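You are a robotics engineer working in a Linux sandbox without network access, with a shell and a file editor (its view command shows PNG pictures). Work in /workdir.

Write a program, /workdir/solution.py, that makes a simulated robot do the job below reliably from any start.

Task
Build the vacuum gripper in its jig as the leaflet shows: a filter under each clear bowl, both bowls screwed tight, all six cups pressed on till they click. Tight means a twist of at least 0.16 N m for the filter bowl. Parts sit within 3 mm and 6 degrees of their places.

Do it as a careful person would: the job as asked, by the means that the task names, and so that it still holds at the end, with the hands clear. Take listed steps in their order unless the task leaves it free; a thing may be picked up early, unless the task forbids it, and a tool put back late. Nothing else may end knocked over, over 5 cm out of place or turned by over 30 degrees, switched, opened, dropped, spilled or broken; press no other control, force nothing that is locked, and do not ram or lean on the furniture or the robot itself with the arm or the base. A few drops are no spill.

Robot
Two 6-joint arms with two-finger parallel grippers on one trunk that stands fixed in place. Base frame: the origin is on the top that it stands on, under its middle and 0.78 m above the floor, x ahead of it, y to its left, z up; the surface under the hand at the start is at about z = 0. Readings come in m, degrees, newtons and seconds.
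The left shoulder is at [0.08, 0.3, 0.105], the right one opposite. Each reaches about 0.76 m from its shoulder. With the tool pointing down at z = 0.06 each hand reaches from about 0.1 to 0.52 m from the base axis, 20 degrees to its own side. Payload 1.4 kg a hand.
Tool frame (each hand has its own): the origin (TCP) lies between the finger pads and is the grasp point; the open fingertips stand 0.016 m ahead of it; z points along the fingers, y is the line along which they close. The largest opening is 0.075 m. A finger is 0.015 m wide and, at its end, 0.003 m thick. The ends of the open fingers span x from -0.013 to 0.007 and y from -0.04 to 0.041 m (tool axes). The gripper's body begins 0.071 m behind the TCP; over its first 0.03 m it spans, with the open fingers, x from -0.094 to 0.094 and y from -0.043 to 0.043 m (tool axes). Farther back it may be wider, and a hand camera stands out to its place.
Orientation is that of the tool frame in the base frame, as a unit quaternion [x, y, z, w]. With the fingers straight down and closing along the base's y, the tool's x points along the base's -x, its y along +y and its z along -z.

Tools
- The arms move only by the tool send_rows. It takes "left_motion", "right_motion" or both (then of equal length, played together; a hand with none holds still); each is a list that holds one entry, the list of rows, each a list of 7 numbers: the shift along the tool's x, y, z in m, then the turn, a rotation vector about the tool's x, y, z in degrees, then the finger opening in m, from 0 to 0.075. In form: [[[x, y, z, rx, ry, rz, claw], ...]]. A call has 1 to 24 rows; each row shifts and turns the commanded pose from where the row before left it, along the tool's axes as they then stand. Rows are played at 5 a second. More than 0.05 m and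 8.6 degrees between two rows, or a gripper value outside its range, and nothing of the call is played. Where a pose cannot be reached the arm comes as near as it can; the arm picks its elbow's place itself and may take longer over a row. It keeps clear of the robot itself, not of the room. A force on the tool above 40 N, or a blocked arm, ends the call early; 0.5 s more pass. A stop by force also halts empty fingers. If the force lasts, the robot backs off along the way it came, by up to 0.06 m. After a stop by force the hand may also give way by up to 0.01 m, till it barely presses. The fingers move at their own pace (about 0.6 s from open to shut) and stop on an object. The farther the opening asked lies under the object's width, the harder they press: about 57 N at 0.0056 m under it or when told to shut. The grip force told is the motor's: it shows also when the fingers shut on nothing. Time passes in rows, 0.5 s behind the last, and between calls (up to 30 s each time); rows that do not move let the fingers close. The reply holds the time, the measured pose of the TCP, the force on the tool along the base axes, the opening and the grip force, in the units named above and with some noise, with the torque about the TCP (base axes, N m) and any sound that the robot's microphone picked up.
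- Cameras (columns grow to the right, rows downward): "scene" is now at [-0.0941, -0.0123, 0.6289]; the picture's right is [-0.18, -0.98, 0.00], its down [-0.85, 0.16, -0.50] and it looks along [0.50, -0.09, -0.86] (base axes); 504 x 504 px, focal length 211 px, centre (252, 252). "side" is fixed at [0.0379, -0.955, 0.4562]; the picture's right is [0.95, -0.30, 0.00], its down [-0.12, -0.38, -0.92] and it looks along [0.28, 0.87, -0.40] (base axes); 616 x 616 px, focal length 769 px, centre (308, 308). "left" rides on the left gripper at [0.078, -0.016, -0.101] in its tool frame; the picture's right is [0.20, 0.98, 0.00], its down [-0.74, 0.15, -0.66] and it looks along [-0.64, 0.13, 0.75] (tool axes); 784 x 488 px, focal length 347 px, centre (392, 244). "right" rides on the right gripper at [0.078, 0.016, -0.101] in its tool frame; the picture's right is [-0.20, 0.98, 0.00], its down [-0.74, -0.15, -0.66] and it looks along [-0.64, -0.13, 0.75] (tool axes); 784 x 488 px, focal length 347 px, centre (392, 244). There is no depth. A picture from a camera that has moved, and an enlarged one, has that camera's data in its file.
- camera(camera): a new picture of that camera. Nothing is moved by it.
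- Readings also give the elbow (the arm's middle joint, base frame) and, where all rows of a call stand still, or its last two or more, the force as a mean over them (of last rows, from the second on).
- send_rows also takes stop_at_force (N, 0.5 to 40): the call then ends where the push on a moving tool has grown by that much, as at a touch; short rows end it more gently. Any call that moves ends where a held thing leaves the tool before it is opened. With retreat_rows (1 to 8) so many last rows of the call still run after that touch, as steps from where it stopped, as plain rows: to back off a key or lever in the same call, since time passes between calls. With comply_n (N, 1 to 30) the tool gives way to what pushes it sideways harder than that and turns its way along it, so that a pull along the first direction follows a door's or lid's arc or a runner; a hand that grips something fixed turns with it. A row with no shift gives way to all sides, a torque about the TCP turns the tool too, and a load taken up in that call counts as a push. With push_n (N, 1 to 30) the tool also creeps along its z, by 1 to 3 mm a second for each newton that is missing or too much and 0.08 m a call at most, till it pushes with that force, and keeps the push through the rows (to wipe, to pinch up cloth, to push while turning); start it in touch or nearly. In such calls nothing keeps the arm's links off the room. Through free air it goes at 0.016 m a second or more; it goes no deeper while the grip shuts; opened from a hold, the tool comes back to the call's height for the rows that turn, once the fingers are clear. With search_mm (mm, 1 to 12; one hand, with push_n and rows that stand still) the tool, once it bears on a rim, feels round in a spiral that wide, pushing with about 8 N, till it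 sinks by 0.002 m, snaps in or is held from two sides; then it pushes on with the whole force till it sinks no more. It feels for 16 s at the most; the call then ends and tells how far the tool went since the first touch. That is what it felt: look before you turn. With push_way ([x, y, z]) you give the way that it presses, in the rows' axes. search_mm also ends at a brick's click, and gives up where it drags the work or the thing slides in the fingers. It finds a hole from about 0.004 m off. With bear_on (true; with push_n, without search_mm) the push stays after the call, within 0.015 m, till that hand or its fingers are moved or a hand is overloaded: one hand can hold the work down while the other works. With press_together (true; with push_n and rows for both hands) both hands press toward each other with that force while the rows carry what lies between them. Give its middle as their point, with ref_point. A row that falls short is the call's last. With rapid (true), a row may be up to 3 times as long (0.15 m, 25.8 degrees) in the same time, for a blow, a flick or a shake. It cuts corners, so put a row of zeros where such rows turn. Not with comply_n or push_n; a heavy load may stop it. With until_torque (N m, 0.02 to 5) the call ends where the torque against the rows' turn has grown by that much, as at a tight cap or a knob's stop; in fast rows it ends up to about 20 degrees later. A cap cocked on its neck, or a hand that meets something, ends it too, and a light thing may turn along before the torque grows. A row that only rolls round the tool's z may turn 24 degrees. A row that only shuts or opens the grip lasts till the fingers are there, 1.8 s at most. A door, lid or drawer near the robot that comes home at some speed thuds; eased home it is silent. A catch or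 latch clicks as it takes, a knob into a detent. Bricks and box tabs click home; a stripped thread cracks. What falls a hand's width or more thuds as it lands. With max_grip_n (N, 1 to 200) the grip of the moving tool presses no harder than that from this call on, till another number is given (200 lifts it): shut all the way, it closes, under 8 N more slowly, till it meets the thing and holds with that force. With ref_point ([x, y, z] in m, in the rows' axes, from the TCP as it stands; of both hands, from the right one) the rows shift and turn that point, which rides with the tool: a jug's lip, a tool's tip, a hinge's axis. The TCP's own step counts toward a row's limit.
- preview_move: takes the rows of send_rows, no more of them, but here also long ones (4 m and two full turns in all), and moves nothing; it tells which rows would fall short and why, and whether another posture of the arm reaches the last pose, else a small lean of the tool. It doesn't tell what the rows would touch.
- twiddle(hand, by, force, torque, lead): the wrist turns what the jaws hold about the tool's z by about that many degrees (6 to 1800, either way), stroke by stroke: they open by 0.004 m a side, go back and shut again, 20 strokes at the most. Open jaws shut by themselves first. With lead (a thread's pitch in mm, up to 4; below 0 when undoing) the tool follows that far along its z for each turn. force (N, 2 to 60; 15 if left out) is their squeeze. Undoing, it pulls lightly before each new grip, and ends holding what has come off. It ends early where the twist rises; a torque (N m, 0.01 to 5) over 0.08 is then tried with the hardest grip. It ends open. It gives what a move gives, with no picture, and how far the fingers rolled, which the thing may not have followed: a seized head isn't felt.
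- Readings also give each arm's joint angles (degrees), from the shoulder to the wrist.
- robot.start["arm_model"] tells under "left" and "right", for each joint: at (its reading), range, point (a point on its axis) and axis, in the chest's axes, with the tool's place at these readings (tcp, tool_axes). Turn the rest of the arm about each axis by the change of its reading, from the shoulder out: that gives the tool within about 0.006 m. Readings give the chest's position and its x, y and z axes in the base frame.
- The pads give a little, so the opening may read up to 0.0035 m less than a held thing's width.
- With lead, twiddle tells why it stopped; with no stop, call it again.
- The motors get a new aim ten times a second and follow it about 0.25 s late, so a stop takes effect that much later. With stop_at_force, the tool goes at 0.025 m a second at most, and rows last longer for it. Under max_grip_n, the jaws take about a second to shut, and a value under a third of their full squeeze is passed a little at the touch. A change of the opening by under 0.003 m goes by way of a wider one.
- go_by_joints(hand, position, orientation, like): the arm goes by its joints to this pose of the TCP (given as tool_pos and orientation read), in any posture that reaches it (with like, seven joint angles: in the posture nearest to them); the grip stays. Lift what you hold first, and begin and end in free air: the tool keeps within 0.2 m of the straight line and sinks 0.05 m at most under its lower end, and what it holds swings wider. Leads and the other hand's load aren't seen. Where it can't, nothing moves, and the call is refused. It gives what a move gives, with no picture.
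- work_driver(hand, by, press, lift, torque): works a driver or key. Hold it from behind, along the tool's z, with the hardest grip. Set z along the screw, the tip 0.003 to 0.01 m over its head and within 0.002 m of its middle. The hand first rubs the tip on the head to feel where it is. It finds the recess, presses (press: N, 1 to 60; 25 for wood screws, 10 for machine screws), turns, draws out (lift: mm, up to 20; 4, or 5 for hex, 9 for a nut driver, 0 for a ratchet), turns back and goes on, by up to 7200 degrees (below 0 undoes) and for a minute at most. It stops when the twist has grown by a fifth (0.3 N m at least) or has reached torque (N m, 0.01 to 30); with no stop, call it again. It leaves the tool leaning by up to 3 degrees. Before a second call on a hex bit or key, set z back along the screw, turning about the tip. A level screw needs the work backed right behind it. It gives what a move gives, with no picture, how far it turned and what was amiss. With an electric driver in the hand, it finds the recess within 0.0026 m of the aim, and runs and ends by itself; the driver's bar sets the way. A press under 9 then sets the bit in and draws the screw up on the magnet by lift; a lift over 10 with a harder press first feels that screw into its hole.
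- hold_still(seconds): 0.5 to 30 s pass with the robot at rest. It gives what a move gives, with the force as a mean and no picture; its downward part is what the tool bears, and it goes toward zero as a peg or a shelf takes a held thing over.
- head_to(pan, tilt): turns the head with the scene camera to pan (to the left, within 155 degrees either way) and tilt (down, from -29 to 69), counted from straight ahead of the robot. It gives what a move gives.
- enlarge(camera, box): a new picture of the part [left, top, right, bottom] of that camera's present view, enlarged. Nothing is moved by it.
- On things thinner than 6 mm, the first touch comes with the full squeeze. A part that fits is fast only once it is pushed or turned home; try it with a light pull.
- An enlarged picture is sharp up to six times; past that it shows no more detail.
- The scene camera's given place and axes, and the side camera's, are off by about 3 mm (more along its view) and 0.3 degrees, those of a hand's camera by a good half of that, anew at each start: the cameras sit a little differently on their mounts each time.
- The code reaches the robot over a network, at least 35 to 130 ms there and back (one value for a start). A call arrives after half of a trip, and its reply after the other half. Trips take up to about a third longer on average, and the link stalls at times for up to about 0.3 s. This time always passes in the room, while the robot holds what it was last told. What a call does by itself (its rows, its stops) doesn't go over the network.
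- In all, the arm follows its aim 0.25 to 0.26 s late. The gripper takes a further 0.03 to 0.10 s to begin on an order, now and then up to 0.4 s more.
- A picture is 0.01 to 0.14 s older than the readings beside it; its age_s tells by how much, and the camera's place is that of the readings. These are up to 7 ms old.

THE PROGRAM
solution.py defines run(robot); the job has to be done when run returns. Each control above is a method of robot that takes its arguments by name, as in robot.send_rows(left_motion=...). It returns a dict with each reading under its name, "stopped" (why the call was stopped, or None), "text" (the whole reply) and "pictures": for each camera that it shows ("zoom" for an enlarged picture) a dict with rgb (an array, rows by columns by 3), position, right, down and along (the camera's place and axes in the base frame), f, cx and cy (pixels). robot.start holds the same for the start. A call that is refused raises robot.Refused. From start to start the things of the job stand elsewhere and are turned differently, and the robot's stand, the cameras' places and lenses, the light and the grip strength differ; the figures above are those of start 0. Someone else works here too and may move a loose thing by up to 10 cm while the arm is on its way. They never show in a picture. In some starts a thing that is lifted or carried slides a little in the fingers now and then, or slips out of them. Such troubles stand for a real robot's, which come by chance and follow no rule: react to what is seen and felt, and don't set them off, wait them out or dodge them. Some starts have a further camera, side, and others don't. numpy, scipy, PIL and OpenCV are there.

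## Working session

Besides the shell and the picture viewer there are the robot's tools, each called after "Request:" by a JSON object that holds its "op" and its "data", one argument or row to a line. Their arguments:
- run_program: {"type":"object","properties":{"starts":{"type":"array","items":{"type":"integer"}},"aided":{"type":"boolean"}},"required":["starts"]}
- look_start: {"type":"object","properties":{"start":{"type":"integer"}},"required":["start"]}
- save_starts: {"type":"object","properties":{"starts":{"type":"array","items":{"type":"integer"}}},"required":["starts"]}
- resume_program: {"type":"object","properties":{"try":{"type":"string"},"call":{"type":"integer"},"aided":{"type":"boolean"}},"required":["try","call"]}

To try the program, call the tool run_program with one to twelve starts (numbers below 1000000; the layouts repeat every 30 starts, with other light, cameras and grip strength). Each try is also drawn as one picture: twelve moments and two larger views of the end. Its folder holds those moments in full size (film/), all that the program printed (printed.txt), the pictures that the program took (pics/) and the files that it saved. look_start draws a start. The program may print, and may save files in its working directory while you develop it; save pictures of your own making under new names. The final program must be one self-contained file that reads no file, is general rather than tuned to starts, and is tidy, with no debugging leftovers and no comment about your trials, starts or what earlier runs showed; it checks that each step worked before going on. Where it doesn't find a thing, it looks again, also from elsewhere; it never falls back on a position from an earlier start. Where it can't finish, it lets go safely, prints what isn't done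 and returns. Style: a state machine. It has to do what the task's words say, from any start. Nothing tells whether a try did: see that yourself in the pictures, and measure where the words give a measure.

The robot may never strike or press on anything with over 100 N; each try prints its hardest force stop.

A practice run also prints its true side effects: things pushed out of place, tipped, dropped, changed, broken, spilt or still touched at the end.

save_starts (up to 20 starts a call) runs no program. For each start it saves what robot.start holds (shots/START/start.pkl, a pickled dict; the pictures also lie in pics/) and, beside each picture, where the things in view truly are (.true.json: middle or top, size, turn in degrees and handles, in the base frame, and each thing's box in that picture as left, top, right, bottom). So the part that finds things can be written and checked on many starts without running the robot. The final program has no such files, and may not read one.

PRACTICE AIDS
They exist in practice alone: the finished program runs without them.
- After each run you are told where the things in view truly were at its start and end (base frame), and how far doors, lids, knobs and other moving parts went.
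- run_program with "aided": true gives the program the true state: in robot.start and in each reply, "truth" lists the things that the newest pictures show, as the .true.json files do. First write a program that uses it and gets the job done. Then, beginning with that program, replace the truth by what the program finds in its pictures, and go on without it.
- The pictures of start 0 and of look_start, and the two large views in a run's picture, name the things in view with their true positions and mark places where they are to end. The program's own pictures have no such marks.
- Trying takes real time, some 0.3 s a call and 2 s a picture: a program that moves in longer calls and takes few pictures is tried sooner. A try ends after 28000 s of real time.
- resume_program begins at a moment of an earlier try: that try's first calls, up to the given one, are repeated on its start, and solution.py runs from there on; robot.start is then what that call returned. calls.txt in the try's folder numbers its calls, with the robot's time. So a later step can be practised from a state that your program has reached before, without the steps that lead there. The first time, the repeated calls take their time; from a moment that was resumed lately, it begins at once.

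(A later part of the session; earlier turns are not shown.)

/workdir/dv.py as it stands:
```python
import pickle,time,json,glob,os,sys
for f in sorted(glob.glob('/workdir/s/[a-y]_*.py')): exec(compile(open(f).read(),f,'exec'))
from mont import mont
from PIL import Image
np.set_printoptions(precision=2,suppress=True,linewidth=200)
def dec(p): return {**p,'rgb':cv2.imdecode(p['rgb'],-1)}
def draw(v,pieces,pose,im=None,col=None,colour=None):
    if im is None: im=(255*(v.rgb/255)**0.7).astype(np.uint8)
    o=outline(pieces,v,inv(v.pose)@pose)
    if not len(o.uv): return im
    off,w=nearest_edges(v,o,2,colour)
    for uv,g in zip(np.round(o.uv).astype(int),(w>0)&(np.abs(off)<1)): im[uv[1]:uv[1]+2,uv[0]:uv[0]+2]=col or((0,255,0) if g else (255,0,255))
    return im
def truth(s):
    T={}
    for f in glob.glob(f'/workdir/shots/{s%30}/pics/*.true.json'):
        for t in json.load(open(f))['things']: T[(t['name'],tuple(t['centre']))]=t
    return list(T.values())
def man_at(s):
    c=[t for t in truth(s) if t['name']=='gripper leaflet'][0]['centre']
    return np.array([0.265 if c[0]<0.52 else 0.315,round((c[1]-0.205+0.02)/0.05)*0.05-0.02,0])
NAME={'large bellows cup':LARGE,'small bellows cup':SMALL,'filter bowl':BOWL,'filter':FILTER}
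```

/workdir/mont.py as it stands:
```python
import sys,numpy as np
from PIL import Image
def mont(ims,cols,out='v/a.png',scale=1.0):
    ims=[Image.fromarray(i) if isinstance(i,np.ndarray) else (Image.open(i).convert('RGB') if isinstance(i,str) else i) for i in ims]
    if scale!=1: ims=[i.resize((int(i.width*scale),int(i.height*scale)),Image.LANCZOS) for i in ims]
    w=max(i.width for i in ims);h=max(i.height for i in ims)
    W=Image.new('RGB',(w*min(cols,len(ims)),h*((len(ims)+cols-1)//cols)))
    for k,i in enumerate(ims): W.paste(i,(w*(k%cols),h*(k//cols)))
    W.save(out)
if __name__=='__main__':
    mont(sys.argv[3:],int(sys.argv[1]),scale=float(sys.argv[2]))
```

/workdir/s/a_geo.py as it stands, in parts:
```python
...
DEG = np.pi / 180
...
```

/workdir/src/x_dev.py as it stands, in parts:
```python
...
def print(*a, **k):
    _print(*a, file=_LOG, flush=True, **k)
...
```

Request:
{"op": "run_program", "data": {
  "starts": [48,35,47,49,55,50]
}}

```text
start 48: the program crashed; ended at 1 s after 2 calls; force stops 0; side effects: none; picture: runs/013_start48/film.png
truly, at the start (base frame, m): filter middle [0.419, -0.006, 0.023], turned 167.0 degrees; filter middle [0.46, -0.222, 0.014], turned -53.0 degrees; filter bowl middle [0.314, 0.036, 0.031], turned 22.0 degrees; filter bowl middle [0.486, -0.274, 0.022], turned -66.0 degrees; large bellows cup middle [0.375, 0.175, 0.026], turned -90.0 degrees; small bellows cup middle [0.25, 0.109, 0.026], turned 178.0 degrees; large bellows cup middle [0.375, 0.095, 0.026], turned -90.0 degrees; large bellows cup middle [0.259, 0.167, 0.026], turned -164.0 degrees; small bellows cup middle [0.411, -0.531, 0.026], turned -46.0 degrees; large bellows cup middle [0.329, -0.519, 0.026], turned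 112.0 degrees; gripper manifold middle [0.324, -0.17, 0.046], turned -90.0 degrees; gripper kit board middle [0.315, -0.17, 0.016], turned -90.0 degrees; letter m middle [0.561, -0.238, 0.03], turned -98.0 degrees; letter r middle [0.641, -0.454, 0.072], turned -101.0 degrees; gripper leaflet middle [0.55, 0.035, 0.133], turned -90.0 degrees; letter a middle [0.64, -0.514, 0.072], turned -11.0 degrees
truly, at the end (base frame, m): filter middle [0.419, -0.006, 0.023], turned 167.0 degrees; filter middle [0.46, -0.222, 0.014], turned -53.0 degrees; filter bowl middle [0.314, 0.036, 0.031], turned 22.0 degrees; filter bowl middle [0.486, -0.274, 0.022], turned -66.0 degrees; large bellows cup middle [0.375, 0.175, 0.026], turned -90.0 degrees; small bellows cup middle [0.25, 0.109, 0.026], turned 178.0 degrees; large bellows cup middle [0.375, 0.095, 0.026], turned -90.0 degrees; large bellows cup middle [0.259, 0.167, 0.026], turned -164.0 degrees; small bellows cup middle [0.411, -0.531, 0.026], turned -46.0 degrees; large bellows cup middle [0.329, -0.519, 0.026], turned 112.0 degrees; gripper manifold middle [0.324, -0.17, 0.046], turned -90.0 degrees; gripper kit board middle [0.315, -0.17, 0.016], turned -90.0 degrees; letter m middle [0.561, -0.238, 0.03], turned -98.0 degrees; letter r middle [0.641, -0.454, 0.072], turned -101.0 degrees; letter a middle [0.64, -0.514, 0.072], turned -11.0 degrees; gripper leaflet middle [0.55, 0.035, 0.133], turned -90.0 degrees
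Traceback (most recent call last):
  File "solution.py", line 388, in run
    robot.go_by_joints(hand=h, position=G[:3, 3].tolist(), orientation=Rotation.from_matrix(G[:3, :3]).as_quat().tolist())
    ~~~~~~~~~~~~~~~~~~^^^^^^^^^^^^^^^^^^^^^^^^^^^^^^^^^^^^^^^^^^^^^^^^^^^^^^^^^^^^^^^^^^^^^^^^^^^^^^^^^^^^^^^^^^^^^^^^^^^^
Refused: it found no way there; nothing moved

start 35: the program crashed; ended at 1 s after 2 calls; force stops 0; side effects: none; picture: runs/013_start35/film.png
truly, at the start (base frame, m): filter middle [0.434, -0.149, 0.023], turned 10.0 degrees; filter middle [0.419, -0.187, 0.023], turned -138.0 degrees; filter bowl middle [0.208, 0.026, 0.031], turned -72.0 degrees; filter bowl middle [0.519, -0.369, 0.022], turned -24.0 degrees; large bellows cup middle [0.375, 0.225, 0.026], turned -90.0 degrees; small bellows cup middle [0.33, 0.151, 0.026], turned -175.0 degrees; large bellows cup middle [0.375, 0.145, 0.026], turned -90.0 degrees; large bellows cup middle [0.277, 0.189, 0.026], turned -151.0 degrees; small bellows cup middle [0.476, -0.206, 0.017], turned -15.0 degrees; large bellows cup middle [0.543, -0.268, 0.017], turned -172.0 degrees; gripper manifold middle [0.324, -0.12, 0.046], turned -90.0 degrees; letter m middle [0.561, -0.188, 0.03], turned -98.0 degrees; gripper kit board middle [0.315, -0.12, 0.016], turned -90.0 degrees; gripper leaflet middle [0.55, 0.085, 0.133], turned -90.0 degrees; letter r middle [0.641, -0.404, 0.072], turned -101.0 degrees; letter a middle [0.64, -0.464, 0.072], turned -11.0 degrees
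truly, at the end (base frame, m): filter middle [0.434, -0.149, 0.023], turned 10.0 degrees; filter middle [0.419, -0.187, 0.023], turned -138.0 degrees; filter bowl middle [0.208, 0.026, 0.031], turned -72.0 degrees; filter bowl middle [0.519, -0.369, 0.022], turned -24.0 degrees; large bellows cup middle [0.375, 0.225, 0.026], turned -90.0 degrees; small bellows cup middle [0.33, 0.151, 0.026], turned -175.0 degrees; large bellows cup middle [0.375, 0.145, 0.026], turned -90.0 degrees; large bellows cup middle [0.277, 0.189, 0.026], turned -151.0 degrees; small bellows cup middle [0.476, -0.206, 0.017], turned -15.0 degrees; large bellows cup middle [0.543, -0.268, 0.017], turned -172.0 degrees; gripper manifold middle [0.324, -0.12, 0.046], turned -90.0 degrees; letter m middle [0.561, -0.188, 0.03], turned -98.0 degrees; gripper kit board middle [0.315, -0.12, 0.016], turned -90.0 degrees; letter r middle [0.641, -0.404, 0.072], turned -101.0 degrees; gripper leaflet middle [0.55, 0.085, 0.133], turned -90.0 degrees; letter a middle [0.64, -0.464, 0.072], turned -11.0 degrees
Traceback (most recent call last):
  File "solution.py", line 388, in run
    robot.go_by_joints(hand=h, position=G[:3, 3].tolist(), orientation=Rotation.from_matrix(G[:3, :3]).as_quat().tolist())
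    ~~~~~~~~~~~~~~~~~~^^^^^^^^^^^^^^^^^^^^^^^^^^^^^^^^^^^^^^^^^^^^^^^^^^^^^^^^^^^^^^^^^^^^^^^^^^^^^^^^^^^^^^^^^^^^^^^^^^^^
Refused: it found no way there; nothing moved

start 47: the program crashed; ended at 1 s after 2 calls; force stops 0; side effects: none; picture: runs/013_start47/film.png
truly, at the start (base frame, m): filter middle [0.366, 0.045, 0.023], turned 117.0 degrees; filter middle [0.21, -0.423, 0.023], turned 26.0 degrees; filter bowl middle [0.174, 0.228, 0.031], turned -40.0 degrees; filter bowl middle [0.388, -0.403, 0.031], turned 83.0 degrees; large bellows cup middle [0.325, 0.275, 0.026], turned -90.0 degrees; small bellows cup middle [0.245, 0.195, 0.026], turned -90.0 degrees; large bellows cup middle [0.325, 0.195, 0.026], turned -90.0 degrees; large bellows cup middle [0.258, 0.262, 0.026], turned -124.0 degrees; small bellows cup middle [0.484, -0.209, 0.017], turned 50.0 degrees; large bellows cup middle [0.41, -0.176, 0.017], turned 109.0 degrees; gripper leaflet middle [0.5, 0.135, 0.133], turned -90.0 degrees; letter r middle [0.591, -0.354, 0.072], turned -101.0 degrees; letter m middle [0.511, -0.138, 0.03], turned -98.0 degrees; letter a middle [0.59, -0.414, 0.072], turned -11.0 degrees; capital letter s middle [0.642, -0.368, 0.072], turned -105.0 degrees; letter box middle [0.616, -0.433, 0.047], turned -102.0 degrees
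truly, at the end (base frame, m): filter middle [0.366, 0.045, 0.023], turned 117.0 degrees; filter middle [0.21, -0.423, 0.023], turned 26.0 degrees; filter bowl middle [0.174, 0.228, 0.031], turned -40.0 degrees; filter bowl middle [0.388, -0.403, 0.031], turned 83.0 degrees; large bellows cup middle [0.325, 0.275, 0.026], turned -90.0 degrees; small bellows cup middle [0.245, 0.195, 0.026], turned -90.0 degrees; large bellows cup middle [0.325, 0.195, 0.026], turned -90.0 degrees; large bellows cup middle [0.258, 0.262, 0.026], turned -124.0 degrees; small bellows cup middle [0.484, -0.209, 0.017], turned 50.0 degrees; large bellows cup middle [0.41, -0.176, 0.017], turned 109.0 degrees; letter r middle [0.591, -0.354, 0.072], turned -101.0 degrees; letter m middle [0.511, -0.138, 0.03], turned -98.0 degrees; letter a middle [0.59, -0.414, 0.072], turned -11.0 degrees; gripper leaflet middle [0.5, 0.135, 0.133], turned -90.0 degrees; capital letter s middle [0.642, -0.368, 0.072], turned -105.0 degrees; letter box middle [0.616, -0.433, 0.047], turned -102.0 degrees
Traceback (most recent call last):
  File "solution.py", line 388, in run
    robot.go_by_joints(hand=h, position=G[:3, 3].tolist(), orientation=Rotation.from_matrix(G[:3, :3]).as_quat().tolist())
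    ~~~~~~~~~~~~~~~~~~^^^^^^^^^^^^^^^^^^^^^^^^^^^^^^^^^^^^^^^^^^^^^^^^^^^^^^^^^^^^^^^^^^^^^^^^^^^^^^^^^^^^^^^^^^^^^^^^^^^^
Refused: it found no way there; nothing moved

start 49: the program crashed; ended at 1 s after 2 calls; force stops 0; side effects: none; picture: runs/013_start49/film.png
truly, at the start (base frame, m): filter middle [0.426, -0.068, 0.023], turned 90.0 degrees; filter middle [0.397, -0.384, 0.023], turned -82.0 degrees; filter bowl middle [0.229, 0.111, 0.031], turned -126.0 degrees; filter bowl middle [0.479, -0.284, 0.022], turned 158.0 degrees; large bellows cup middle [0.375, 0.175, 0.026], turned -90.0 degrees; small bellows cup middle [0.322, 0.126, 0.026], turned 38.0 degrees; large bellows cup middle [0.375, 0.095, 0.026], turned -90.0 degrees; large bellows cup middle [0.295, 0.175, 0.026], turned -90.0 degrees; small bellows cup middle [0.466, -0.443, 0.011], turned 87.0 degrees; large bellows cup middle [0.389, -0.492, 0.026], turned 25.0 degrees; gripper manifold middle [0.324, -0.17, 0.046], turned -90.0 degrees; gripper kit board middle [0.315, -0.17, 0.016], turned -90.0 degrees; letter m middle [0.561, -0.238, 0.03], turned -98.0 degrees; letter r middle [0.641, -0.454, 0.072], turned -101.0 degrees; gripper leaflet middle [0.55, 0.035, 0.133], turned -90.0 degrees; letter a middle [0.64, -0.514, 0.072], turned -11.0 degrees
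truly, at the end (base frame, m): filter middle [0.426, -0.068, 0.023], turned 90.0 degrees; filter middle [0.397, -0.384, 0.023], turned -82.0 degrees; filter bowl middle [0.229, 0.111, 0.031], turned -126.0 degrees; filter bowl middle [0.479, -0.284, 0.022], turned 158.0 degrees; large bellows cup middle [0.375, 0.175, 0.026], turned -90.0 degrees; small bellows cup middle [0.322, 0.126, 0.026], turned 38.0 degrees; large bellows cup middle [0.375, 0.095, 0.026], turned -90.0 degrees; large bellows cup middle [0.295, 0.175, 0.026], turned -90.0 degrees; small bellows cup middle [0.466, -0.443, 0.011], turned 87.0 degrees; large bellows cup middle [0.389, -0.492, 0.026], turned 25.0 degrees; gripper manifold middle [0.324, -0.17, 0.046], turned -90.0 degrees; gripper kit board middle [0.315, -0.17, 0.016], turned -90.0 degrees; letter m middle [0.561, -0.238, 0.03], turned -98.0 degrees; letter r middle [0.641, -0.454, 0.072], turned -101.0 degrees; letter a middle [0.64, -0.514, 0.072], turned -11.0 degrees; gripper leaflet middle [0.55, 0.035, 0.133], turned -90.0 degrees
Traceback (most recent call last):
  File "solution.py", line 388, in run
    robot.go_by_joints(hand=h, position=G[:3, 3].tolist(), orientation=Rotation.from_matrix(G[:3, :3]).as_quat().tolist())
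    ~~~~~~~~~~~~~~~~~~^^^^^^^^^^^^^^^^^^^^^^^^^^^^^^^^^^^^^^^^^^^^^^^^^^^^^^^^^^^^^^^^^^^^^^^^^^^^^^^^^^^^^^^^^^^^^^^^^^^^
Refused: it found no way there; nothing moved

start 55: the program crashed; ended at 1 s after 2 calls; force stops 0; side effects: none; picture: runs/013_start55/film.png
truly, at the start (base frame, m): filter middle [0.409, -0.033, 0.023], turned -180.0 degrees; filter middle [0.489, -0.5, 0.014], turned 81.0 degrees; filter bowl middle [0.227, -0.084, 0.031], turned -85.0 degrees; filter bowl middle [0.53, -0.333, 0.022], turned -122.0 degrees; large bellows cup middle [0.375, 0.175, 0.026], turned -90.0 degrees; small bellows cup middle [0.258, 0.122, 0.026], turned -73.0 degrees; large bellows cup middle [0.375, 0.095, 0.026], turned -90.0 degrees; large bellows cup middle [0.248, 0.174, 0.026], turned 28.0 degrees; small bellows cup middle [0.289, -0.496, 0.026], turned -173.0 degrees; large bellows cup middle [0.4, -0.537, 0.026], turned 48.0 degrees; gripper leaflet middle [0.55, 0.035, 0.133], turned -90.0 degrees; gripper manifold middle [0.324, -0.17, 0.046], turned -90.0 degrees; gripper kit board middle [0.315, -0.17, 0.016], turned -90.0 degrees; letter a middle [0.64, -0.514, 0.072], turned -11.0 degrees; letter r middle [0.641, -0.454, 0.072], turned -101.0 degrees; letter m middle [0.561, -0.238, 0.03], turned -98.0 degrees
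truly, at the end (base frame, m): filter middle [0.409, -0.033, 0.023], turned -180.0 degrees; filter middle [0.489, -0.5, 0.014], turned 81.0 degrees; filter bowl middle [0.227, -0.084, 0.031], turned -85.0 degrees; filter bowl middle [0.53, -0.333, 0.022], turned -122.0 degrees; large bellows cup middle [0.375, 0.175, 0.026], turned -90.0 degrees; small bellows cup middle [0.258, 0.122, 0.026], turned -73.0 degrees; large bellows cup middle [0.375, 0.095, 0.026], turned -90.0 degrees; large bellows cup middle [0.248, 0.174, 0.026], turned 28.0 degrees; small bellows cup middle [0.289, -0.496, 0.026], turned -173.0 degrees; large bellows cup middle [0.4, -0.537, 0.026], turned 48.0 degrees; gripper leaflet middle [0.55, 0.035, 0.133], turned -90.0 degrees; gripper manifold middle [0.324, -0.17, 0.046], turned -90.0 degrees; gripper kit board middle [0.315, -0.17, 0.016], turned -90.0 degrees; letter a middle [0.64, -0.514, 0.072], turned -11.0 degrees; letter r middle [0.641, -0.454, 0.072], turned -101.0 degrees; letter m middle [0.561, -0.238, 0.03], turned -98.0 degrees
Traceback (most recent call last):
  File "solution.py", line 388, in run
    robot.go_by_joints(hand=h, position=G[:3, 3].tolist(), orientation=Rotation.from_matrix(G[:3, :3]).as_quat().tolist())
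    ~~~~~~~~~~~~~~~~~~^^^^^^^^^^^^^^^^^^^^^^^^^^^^^^^^^^^^^^^^^^^^^^^^^^^^^^^^^^^^^^^^^^^^^^^^^^^^^^^^^^^^^^^^^^^^^^^^^^^^
Refused: it found no way there; nothing moved

start 50: the program crashed; ended at 1 s after 2 calls; force stops 0; side effects: none; picture: runs/013_start50/film.png
truly, at the start (base frame, m): filter middle [0.424, 0.009, 0.023], turned 21.0 degrees; filter middle [0.39, -0.564, 0.023], turned 58.0 degrees; filter bowl middle [0.205, -0.066, 0.031], turned -156.0 degrees; filter bowl middle [0.336, -0.51, 0.031], turned -101.0 degrees; large bellows cup middle [0.375, 0.175, 0.026], turned -90.0 degrees; small bellows cup middle [0.276, 0.097, 0.026], turned -11.0 degrees; large bellows cup middle [0.375, 0.095, 0.026], turned -90.0 degrees; large bellows cup middle [0.264, 0.177, 0.026], turned 70.0 degrees; small bellows cup middle [0.274, -0.426, 0.026], turned 135.0 degrees; large bellows cup middle [0.491, -0.235, 0.017], turned 6.0 degrees; gripper leaflet middle [0.55, 0.035, 0.133], turned -90.0 degrees; gripper manifold middle [0.324, -0.17, 0.046], turned -90.0 degrees; gripper kit board middle [0.315, -0.17, 0.016], turned -90.0 degrees; letter a middle [0.64, -0.514, 0.072], turned -11.0 degrees; letter r middle [0.641, -0.454, 0.072], turned -101.0 degrees; letter m middle [0.561, -0.238, 0.03], turned -98.0 degrees
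truly, at the end (base frame, m): filter middle [0.424, 0.009, 0.023], turned 21.0 degrees; filter middle [0.39, -0.564, 0.023], turned 58.0 degrees; filter bowl middle [0.205, -0.066, 0.031], turned -156.0 degrees; filter bowl middle [0.336, -0.51, 0.031], turned -101.0 degrees; large bellows cup middle [0.375, 0.175, 0.026], turned -90.0 degrees; small bellows cup middle [0.276, 0.097, 0.026], turned -11.0 degrees; large bellows cup middle [0.375, 0.095, 0.026], turned -90.0 degrees; large bellows cup middle [0.264, 0.177, 0.026], turned 70.0 degrees; small bellows cup middle [0.274, -0.426, 0.026], turned 135.0 degrees; large bellows cup middle [0.491, -0.235, 0.017], turned 6.0 degrees; gripper leaflet middle [0.55, 0.035, 0.133], turned -90.0 degrees; gripper manifold middle [0.324, -0.17, 0.046], turned -90.0 degrees; gripper kit board middle [0.315, -0.17, 0.016], turned -90.0 degrees; letter a middle [0.64, -0.514, 0.072], turned -11.0 degrees; letter r middle [0.641, -0.454, 0.072], turned -101.0 degrees; letter m middle [0.561, -0.238, 0.03], turned -98.0 degrees
Traceback (most recent call last):
  File "solution.py", line 388, in run
    robot.go_by_joints(hand=h, position=G[:3, 3].tolist(), orientation=Rotation.from_matrix(G[:3, :3]).as_quat().tolist())
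    ~~~~~~~~~~~~~~~~~~^^^^^^^^^^^^^^^^^^^^^^^^^^^^^^^^^^^^^^^^^^^^^^^^^^^^^^^^^^^^^^^^^^^^^^^^^^^^^^^^^^^^^^^^^^^^^^^^^^^^
Refused: it found no way there; nothing moved
```

```bash
cd /workdir; python - <<'E'
exec(open('/workdir/dv.py').read())
ims=[]
for r in sorted(glob.glob('runs/013*')): 
    T=pickle.load(open(r+'/tiles.pkl','rb'));ims+=[dec(t)['rgb'] for t in T]
mont(ims,5,scale=0.62)
E
```

```text
Traceback (most recent call last):
  File "<stdin>", line 4, in <module>
FileNotFoundError: [Errno 2] No such file or directory: 'runs/013_start35/tiles.pkl'
```

View /workdir/v/a.png

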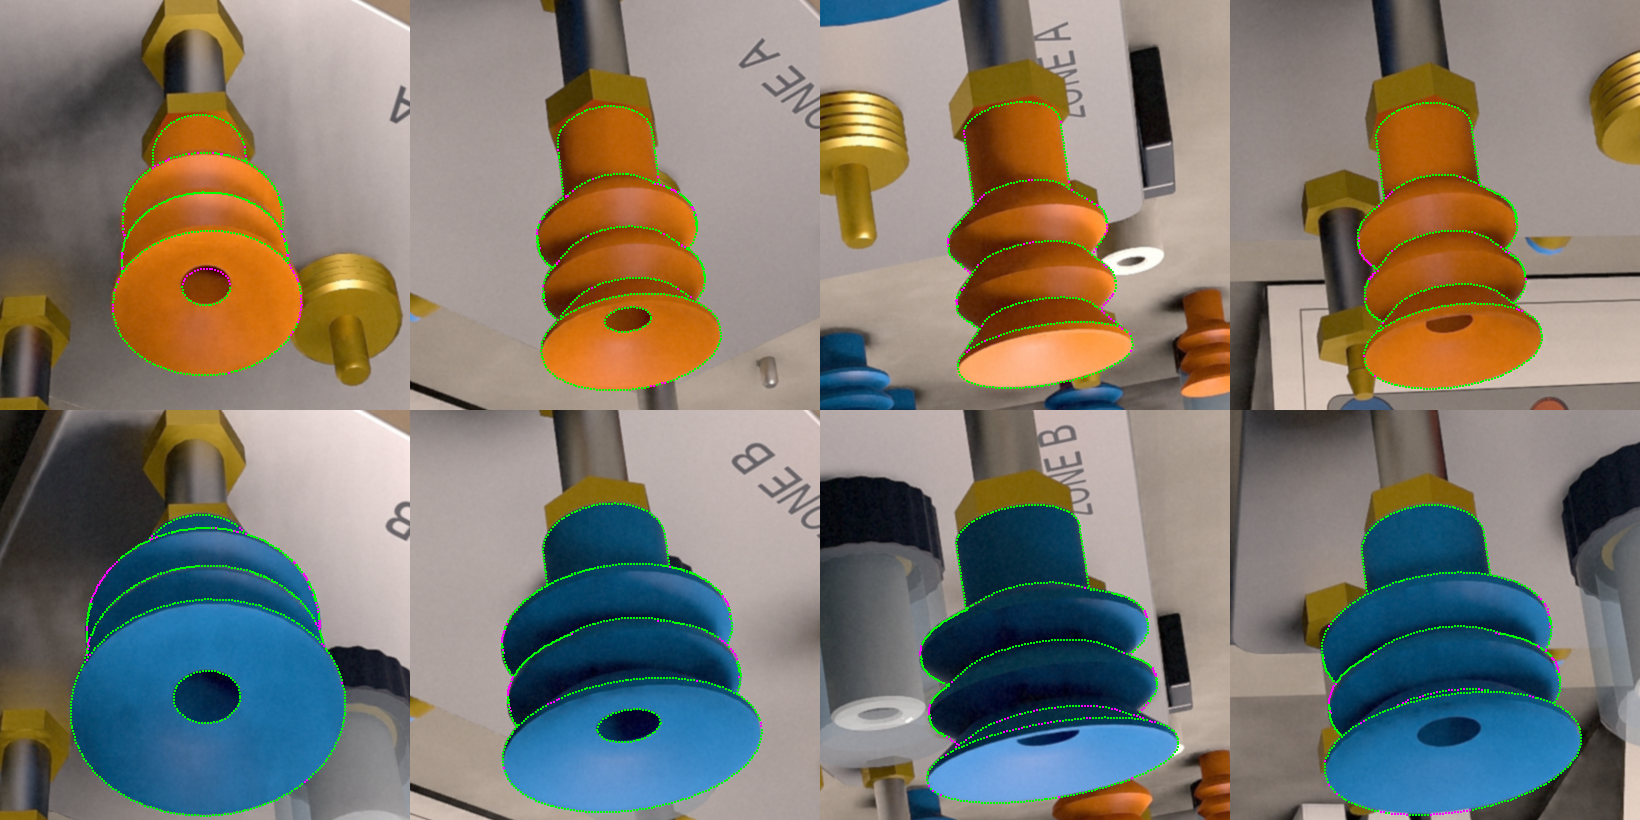

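```bash
cd /workdir; grep -n "fr" src/e3.py | head -20; python - <<'E'
exec(open('/workdir/dv.py').read())
for s in (4,15,21):
    d=pickle.load(open(f'runs/006_start{s}/log.pkl','rb'));print(d.keys())
    break
E
sed -n 20,41p src/e3.py
```

```text
3:    a.gbj(frame(attitude(-sg * 35 * DEG, 15 * DEG), M[:3, 3] + [-0.05, sg * 0.1, 0.15]))
10:        G = frame(attitude(yaw, rng.uniform(-5, 30) * DEG), p)
16:    M = frame(None, [0.27 if c[0] < 0.52 else 0.32, round((c[1] - 0.205 + 0.02) / 0.05) * 0.05 - 0.02, 0])
23:        A[h].gbj(frame(attitude(sg * 90 * DEG, 10 * DEG), [0.05, sg * 0.55, 0.16]))
29:    fr = []
33:        a.local = np.eye(4); a.gbj(frame(attitude(0, 0), [0.2, M[1, 3] + sg * 0.25, 0.10]))
36:        a.gbj(frame(attitude(-sg * 0.6, 0.1), M[:3, 3] + [-0.03, sg * 0.1, 0.12])); G = a.cmd.copy()
39:            a.send([frame(rotv(w) @ a.cmd[:3, :3], a.cmd[:3, 3] + d)]); fr.append((h, a.k.solve(a.cmd, a.q, False), a.q, a.F))
40:        a.gbj(frame(attitude(sg * 90 * DEG, 10 * DEG), [0.05, sg * 0.55, 0.16]))
41:    pickle.dump(dict(log={h: A[h].log for h in A}, X={h: A[h].X for h in A}, model=robot.start['arm_model'], M=M, fr=fr, tiles=tiles), open('log.pkl', 'wb'))
dict_keys(['log', 'X', 'model', 'M', 'fr', 'tiles'])
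    def tile(cam, box):
        p = robot.enlarge(camera=cam, box=[int(b) for b in box])['pictures']['zoom']; tiles.append({**p, 'rgb': cv2.imencode('.png', p['rgb'])[1], 'cam': cam})
    for h, sg in (('left', 1), ('right', -1)):
        A[h].gbj(frame(attitude(sg * 90 * DEG, 10 * DEG), [0.05, sg * 0.55, 0.16]))
    robot.head_to(pan=-15, tilt=55)
    p = robot.camera(camera='scene')['pictures']['scene']; tiles.append({**p, 'rgb': cv2.imencode('.png', p['rgb'])[1], 'cam': 'scene'}); v = View(p)
    for y in (0.25, 0.0, -0.25, -0.5):
        C = carry(inv(v.T), [0.33, y, 0.02]); c = v.px(C); r = v.f * 0.19 / C[2]
        tile('scene', [c[0] - r, c[1] - r, c[0] + r, c[1] + r])
    fr = []
    for h, sg in (('left', 1), ('right', -1)):
        a = A[h]
        calibrate(a, M, 24, rng)
        a.local = np.eye(4); a.gbj(frame(attitude(0, 0), [0.2, M[1, 3] + sg * 0.25, 0.10]))
        for w in (0.075, 0.04, 0.012, 0.075):
            a.fingers(w, 3); a.shot(np.zeros(3), 0.042, tag='fing')
        a.gbj(frame(attitude(-sg * 0.6, 0.1), M[:3, 3] + [-0.03, sg * 0.1, 0.12])); G = a.cmd.copy()
        for i in range(70):
            d = rng.normal(size=3) * 0.0017 - 0.15 * (a.cmd[:3, 3] - G[:3, 3]); w = rng.normal(size=3) * 0.004 - 0.15 * vec(a.cmd[:3, :3] @ G[:3, :3].T)
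            a.send([frame(rotv(w) @ a.cmd[:3, :3], a.cmd[:3, 3] + d)]); fr.append((h, a.k.solve(a.cmd, a.q, False), a.q, a.F))
        a.gbj(frame(attitude(sg * 90 * DEG, 10 * DEG), [0.05, sg * 0.55, 0.16]))
    pickle.dump(dict(log={h: A[h].log for h in A}, X={h: A[h].X for h in A}, model=robot.start['arm_model'], M=M, fr=fr, tiles=tiles), open('log.pkl', 'wb'))
```

```bash
cd /workdir; python - <<'E'
exec(open('/workdir/dv.py').read())
ims=[]
for s in (4,15,21):
    d=pickle.load(open(f'runs/006_start{s}/log.pkl','rb'))
    for j in range(6):
        im=np.full((260,300,3),255,np.uint8);cv2.line(im,(150,0),(150,260),(200,200,200));cv2.line(im,(0,130),(300,130),(200,200,200))
        for k in(-1,-.5,.5,1): cv2.line(im,(int(150+k*90),125),(int(150+k*90),135),(0,0,0));cv2.line(im,(145,int(130+k*120)),(155,int(130+k*120)),(0,0,0))
        for h,col in(('left',(255,0,0)),('right',(0,0,255))):
            f=[x for x in d['fr'] if x[0]==h and x[1] is not None];c=np.array([x[1] for x in f])[:,j]/DEG;q=np.array([x[2] for x in f])[:,j]/DEG
            for a,b in zip(c[1:]-q[:-1],np.diff(q)): cv2.circle(im,(int(150+a*90),int(130-b*120)),2,col,-1)
        cv2.putText(im,f's{s} j{j}',(5,15),0,.5,(0,0,0));ims.append(im)
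mont(ims,6)
E
```

```text
(no output)
```

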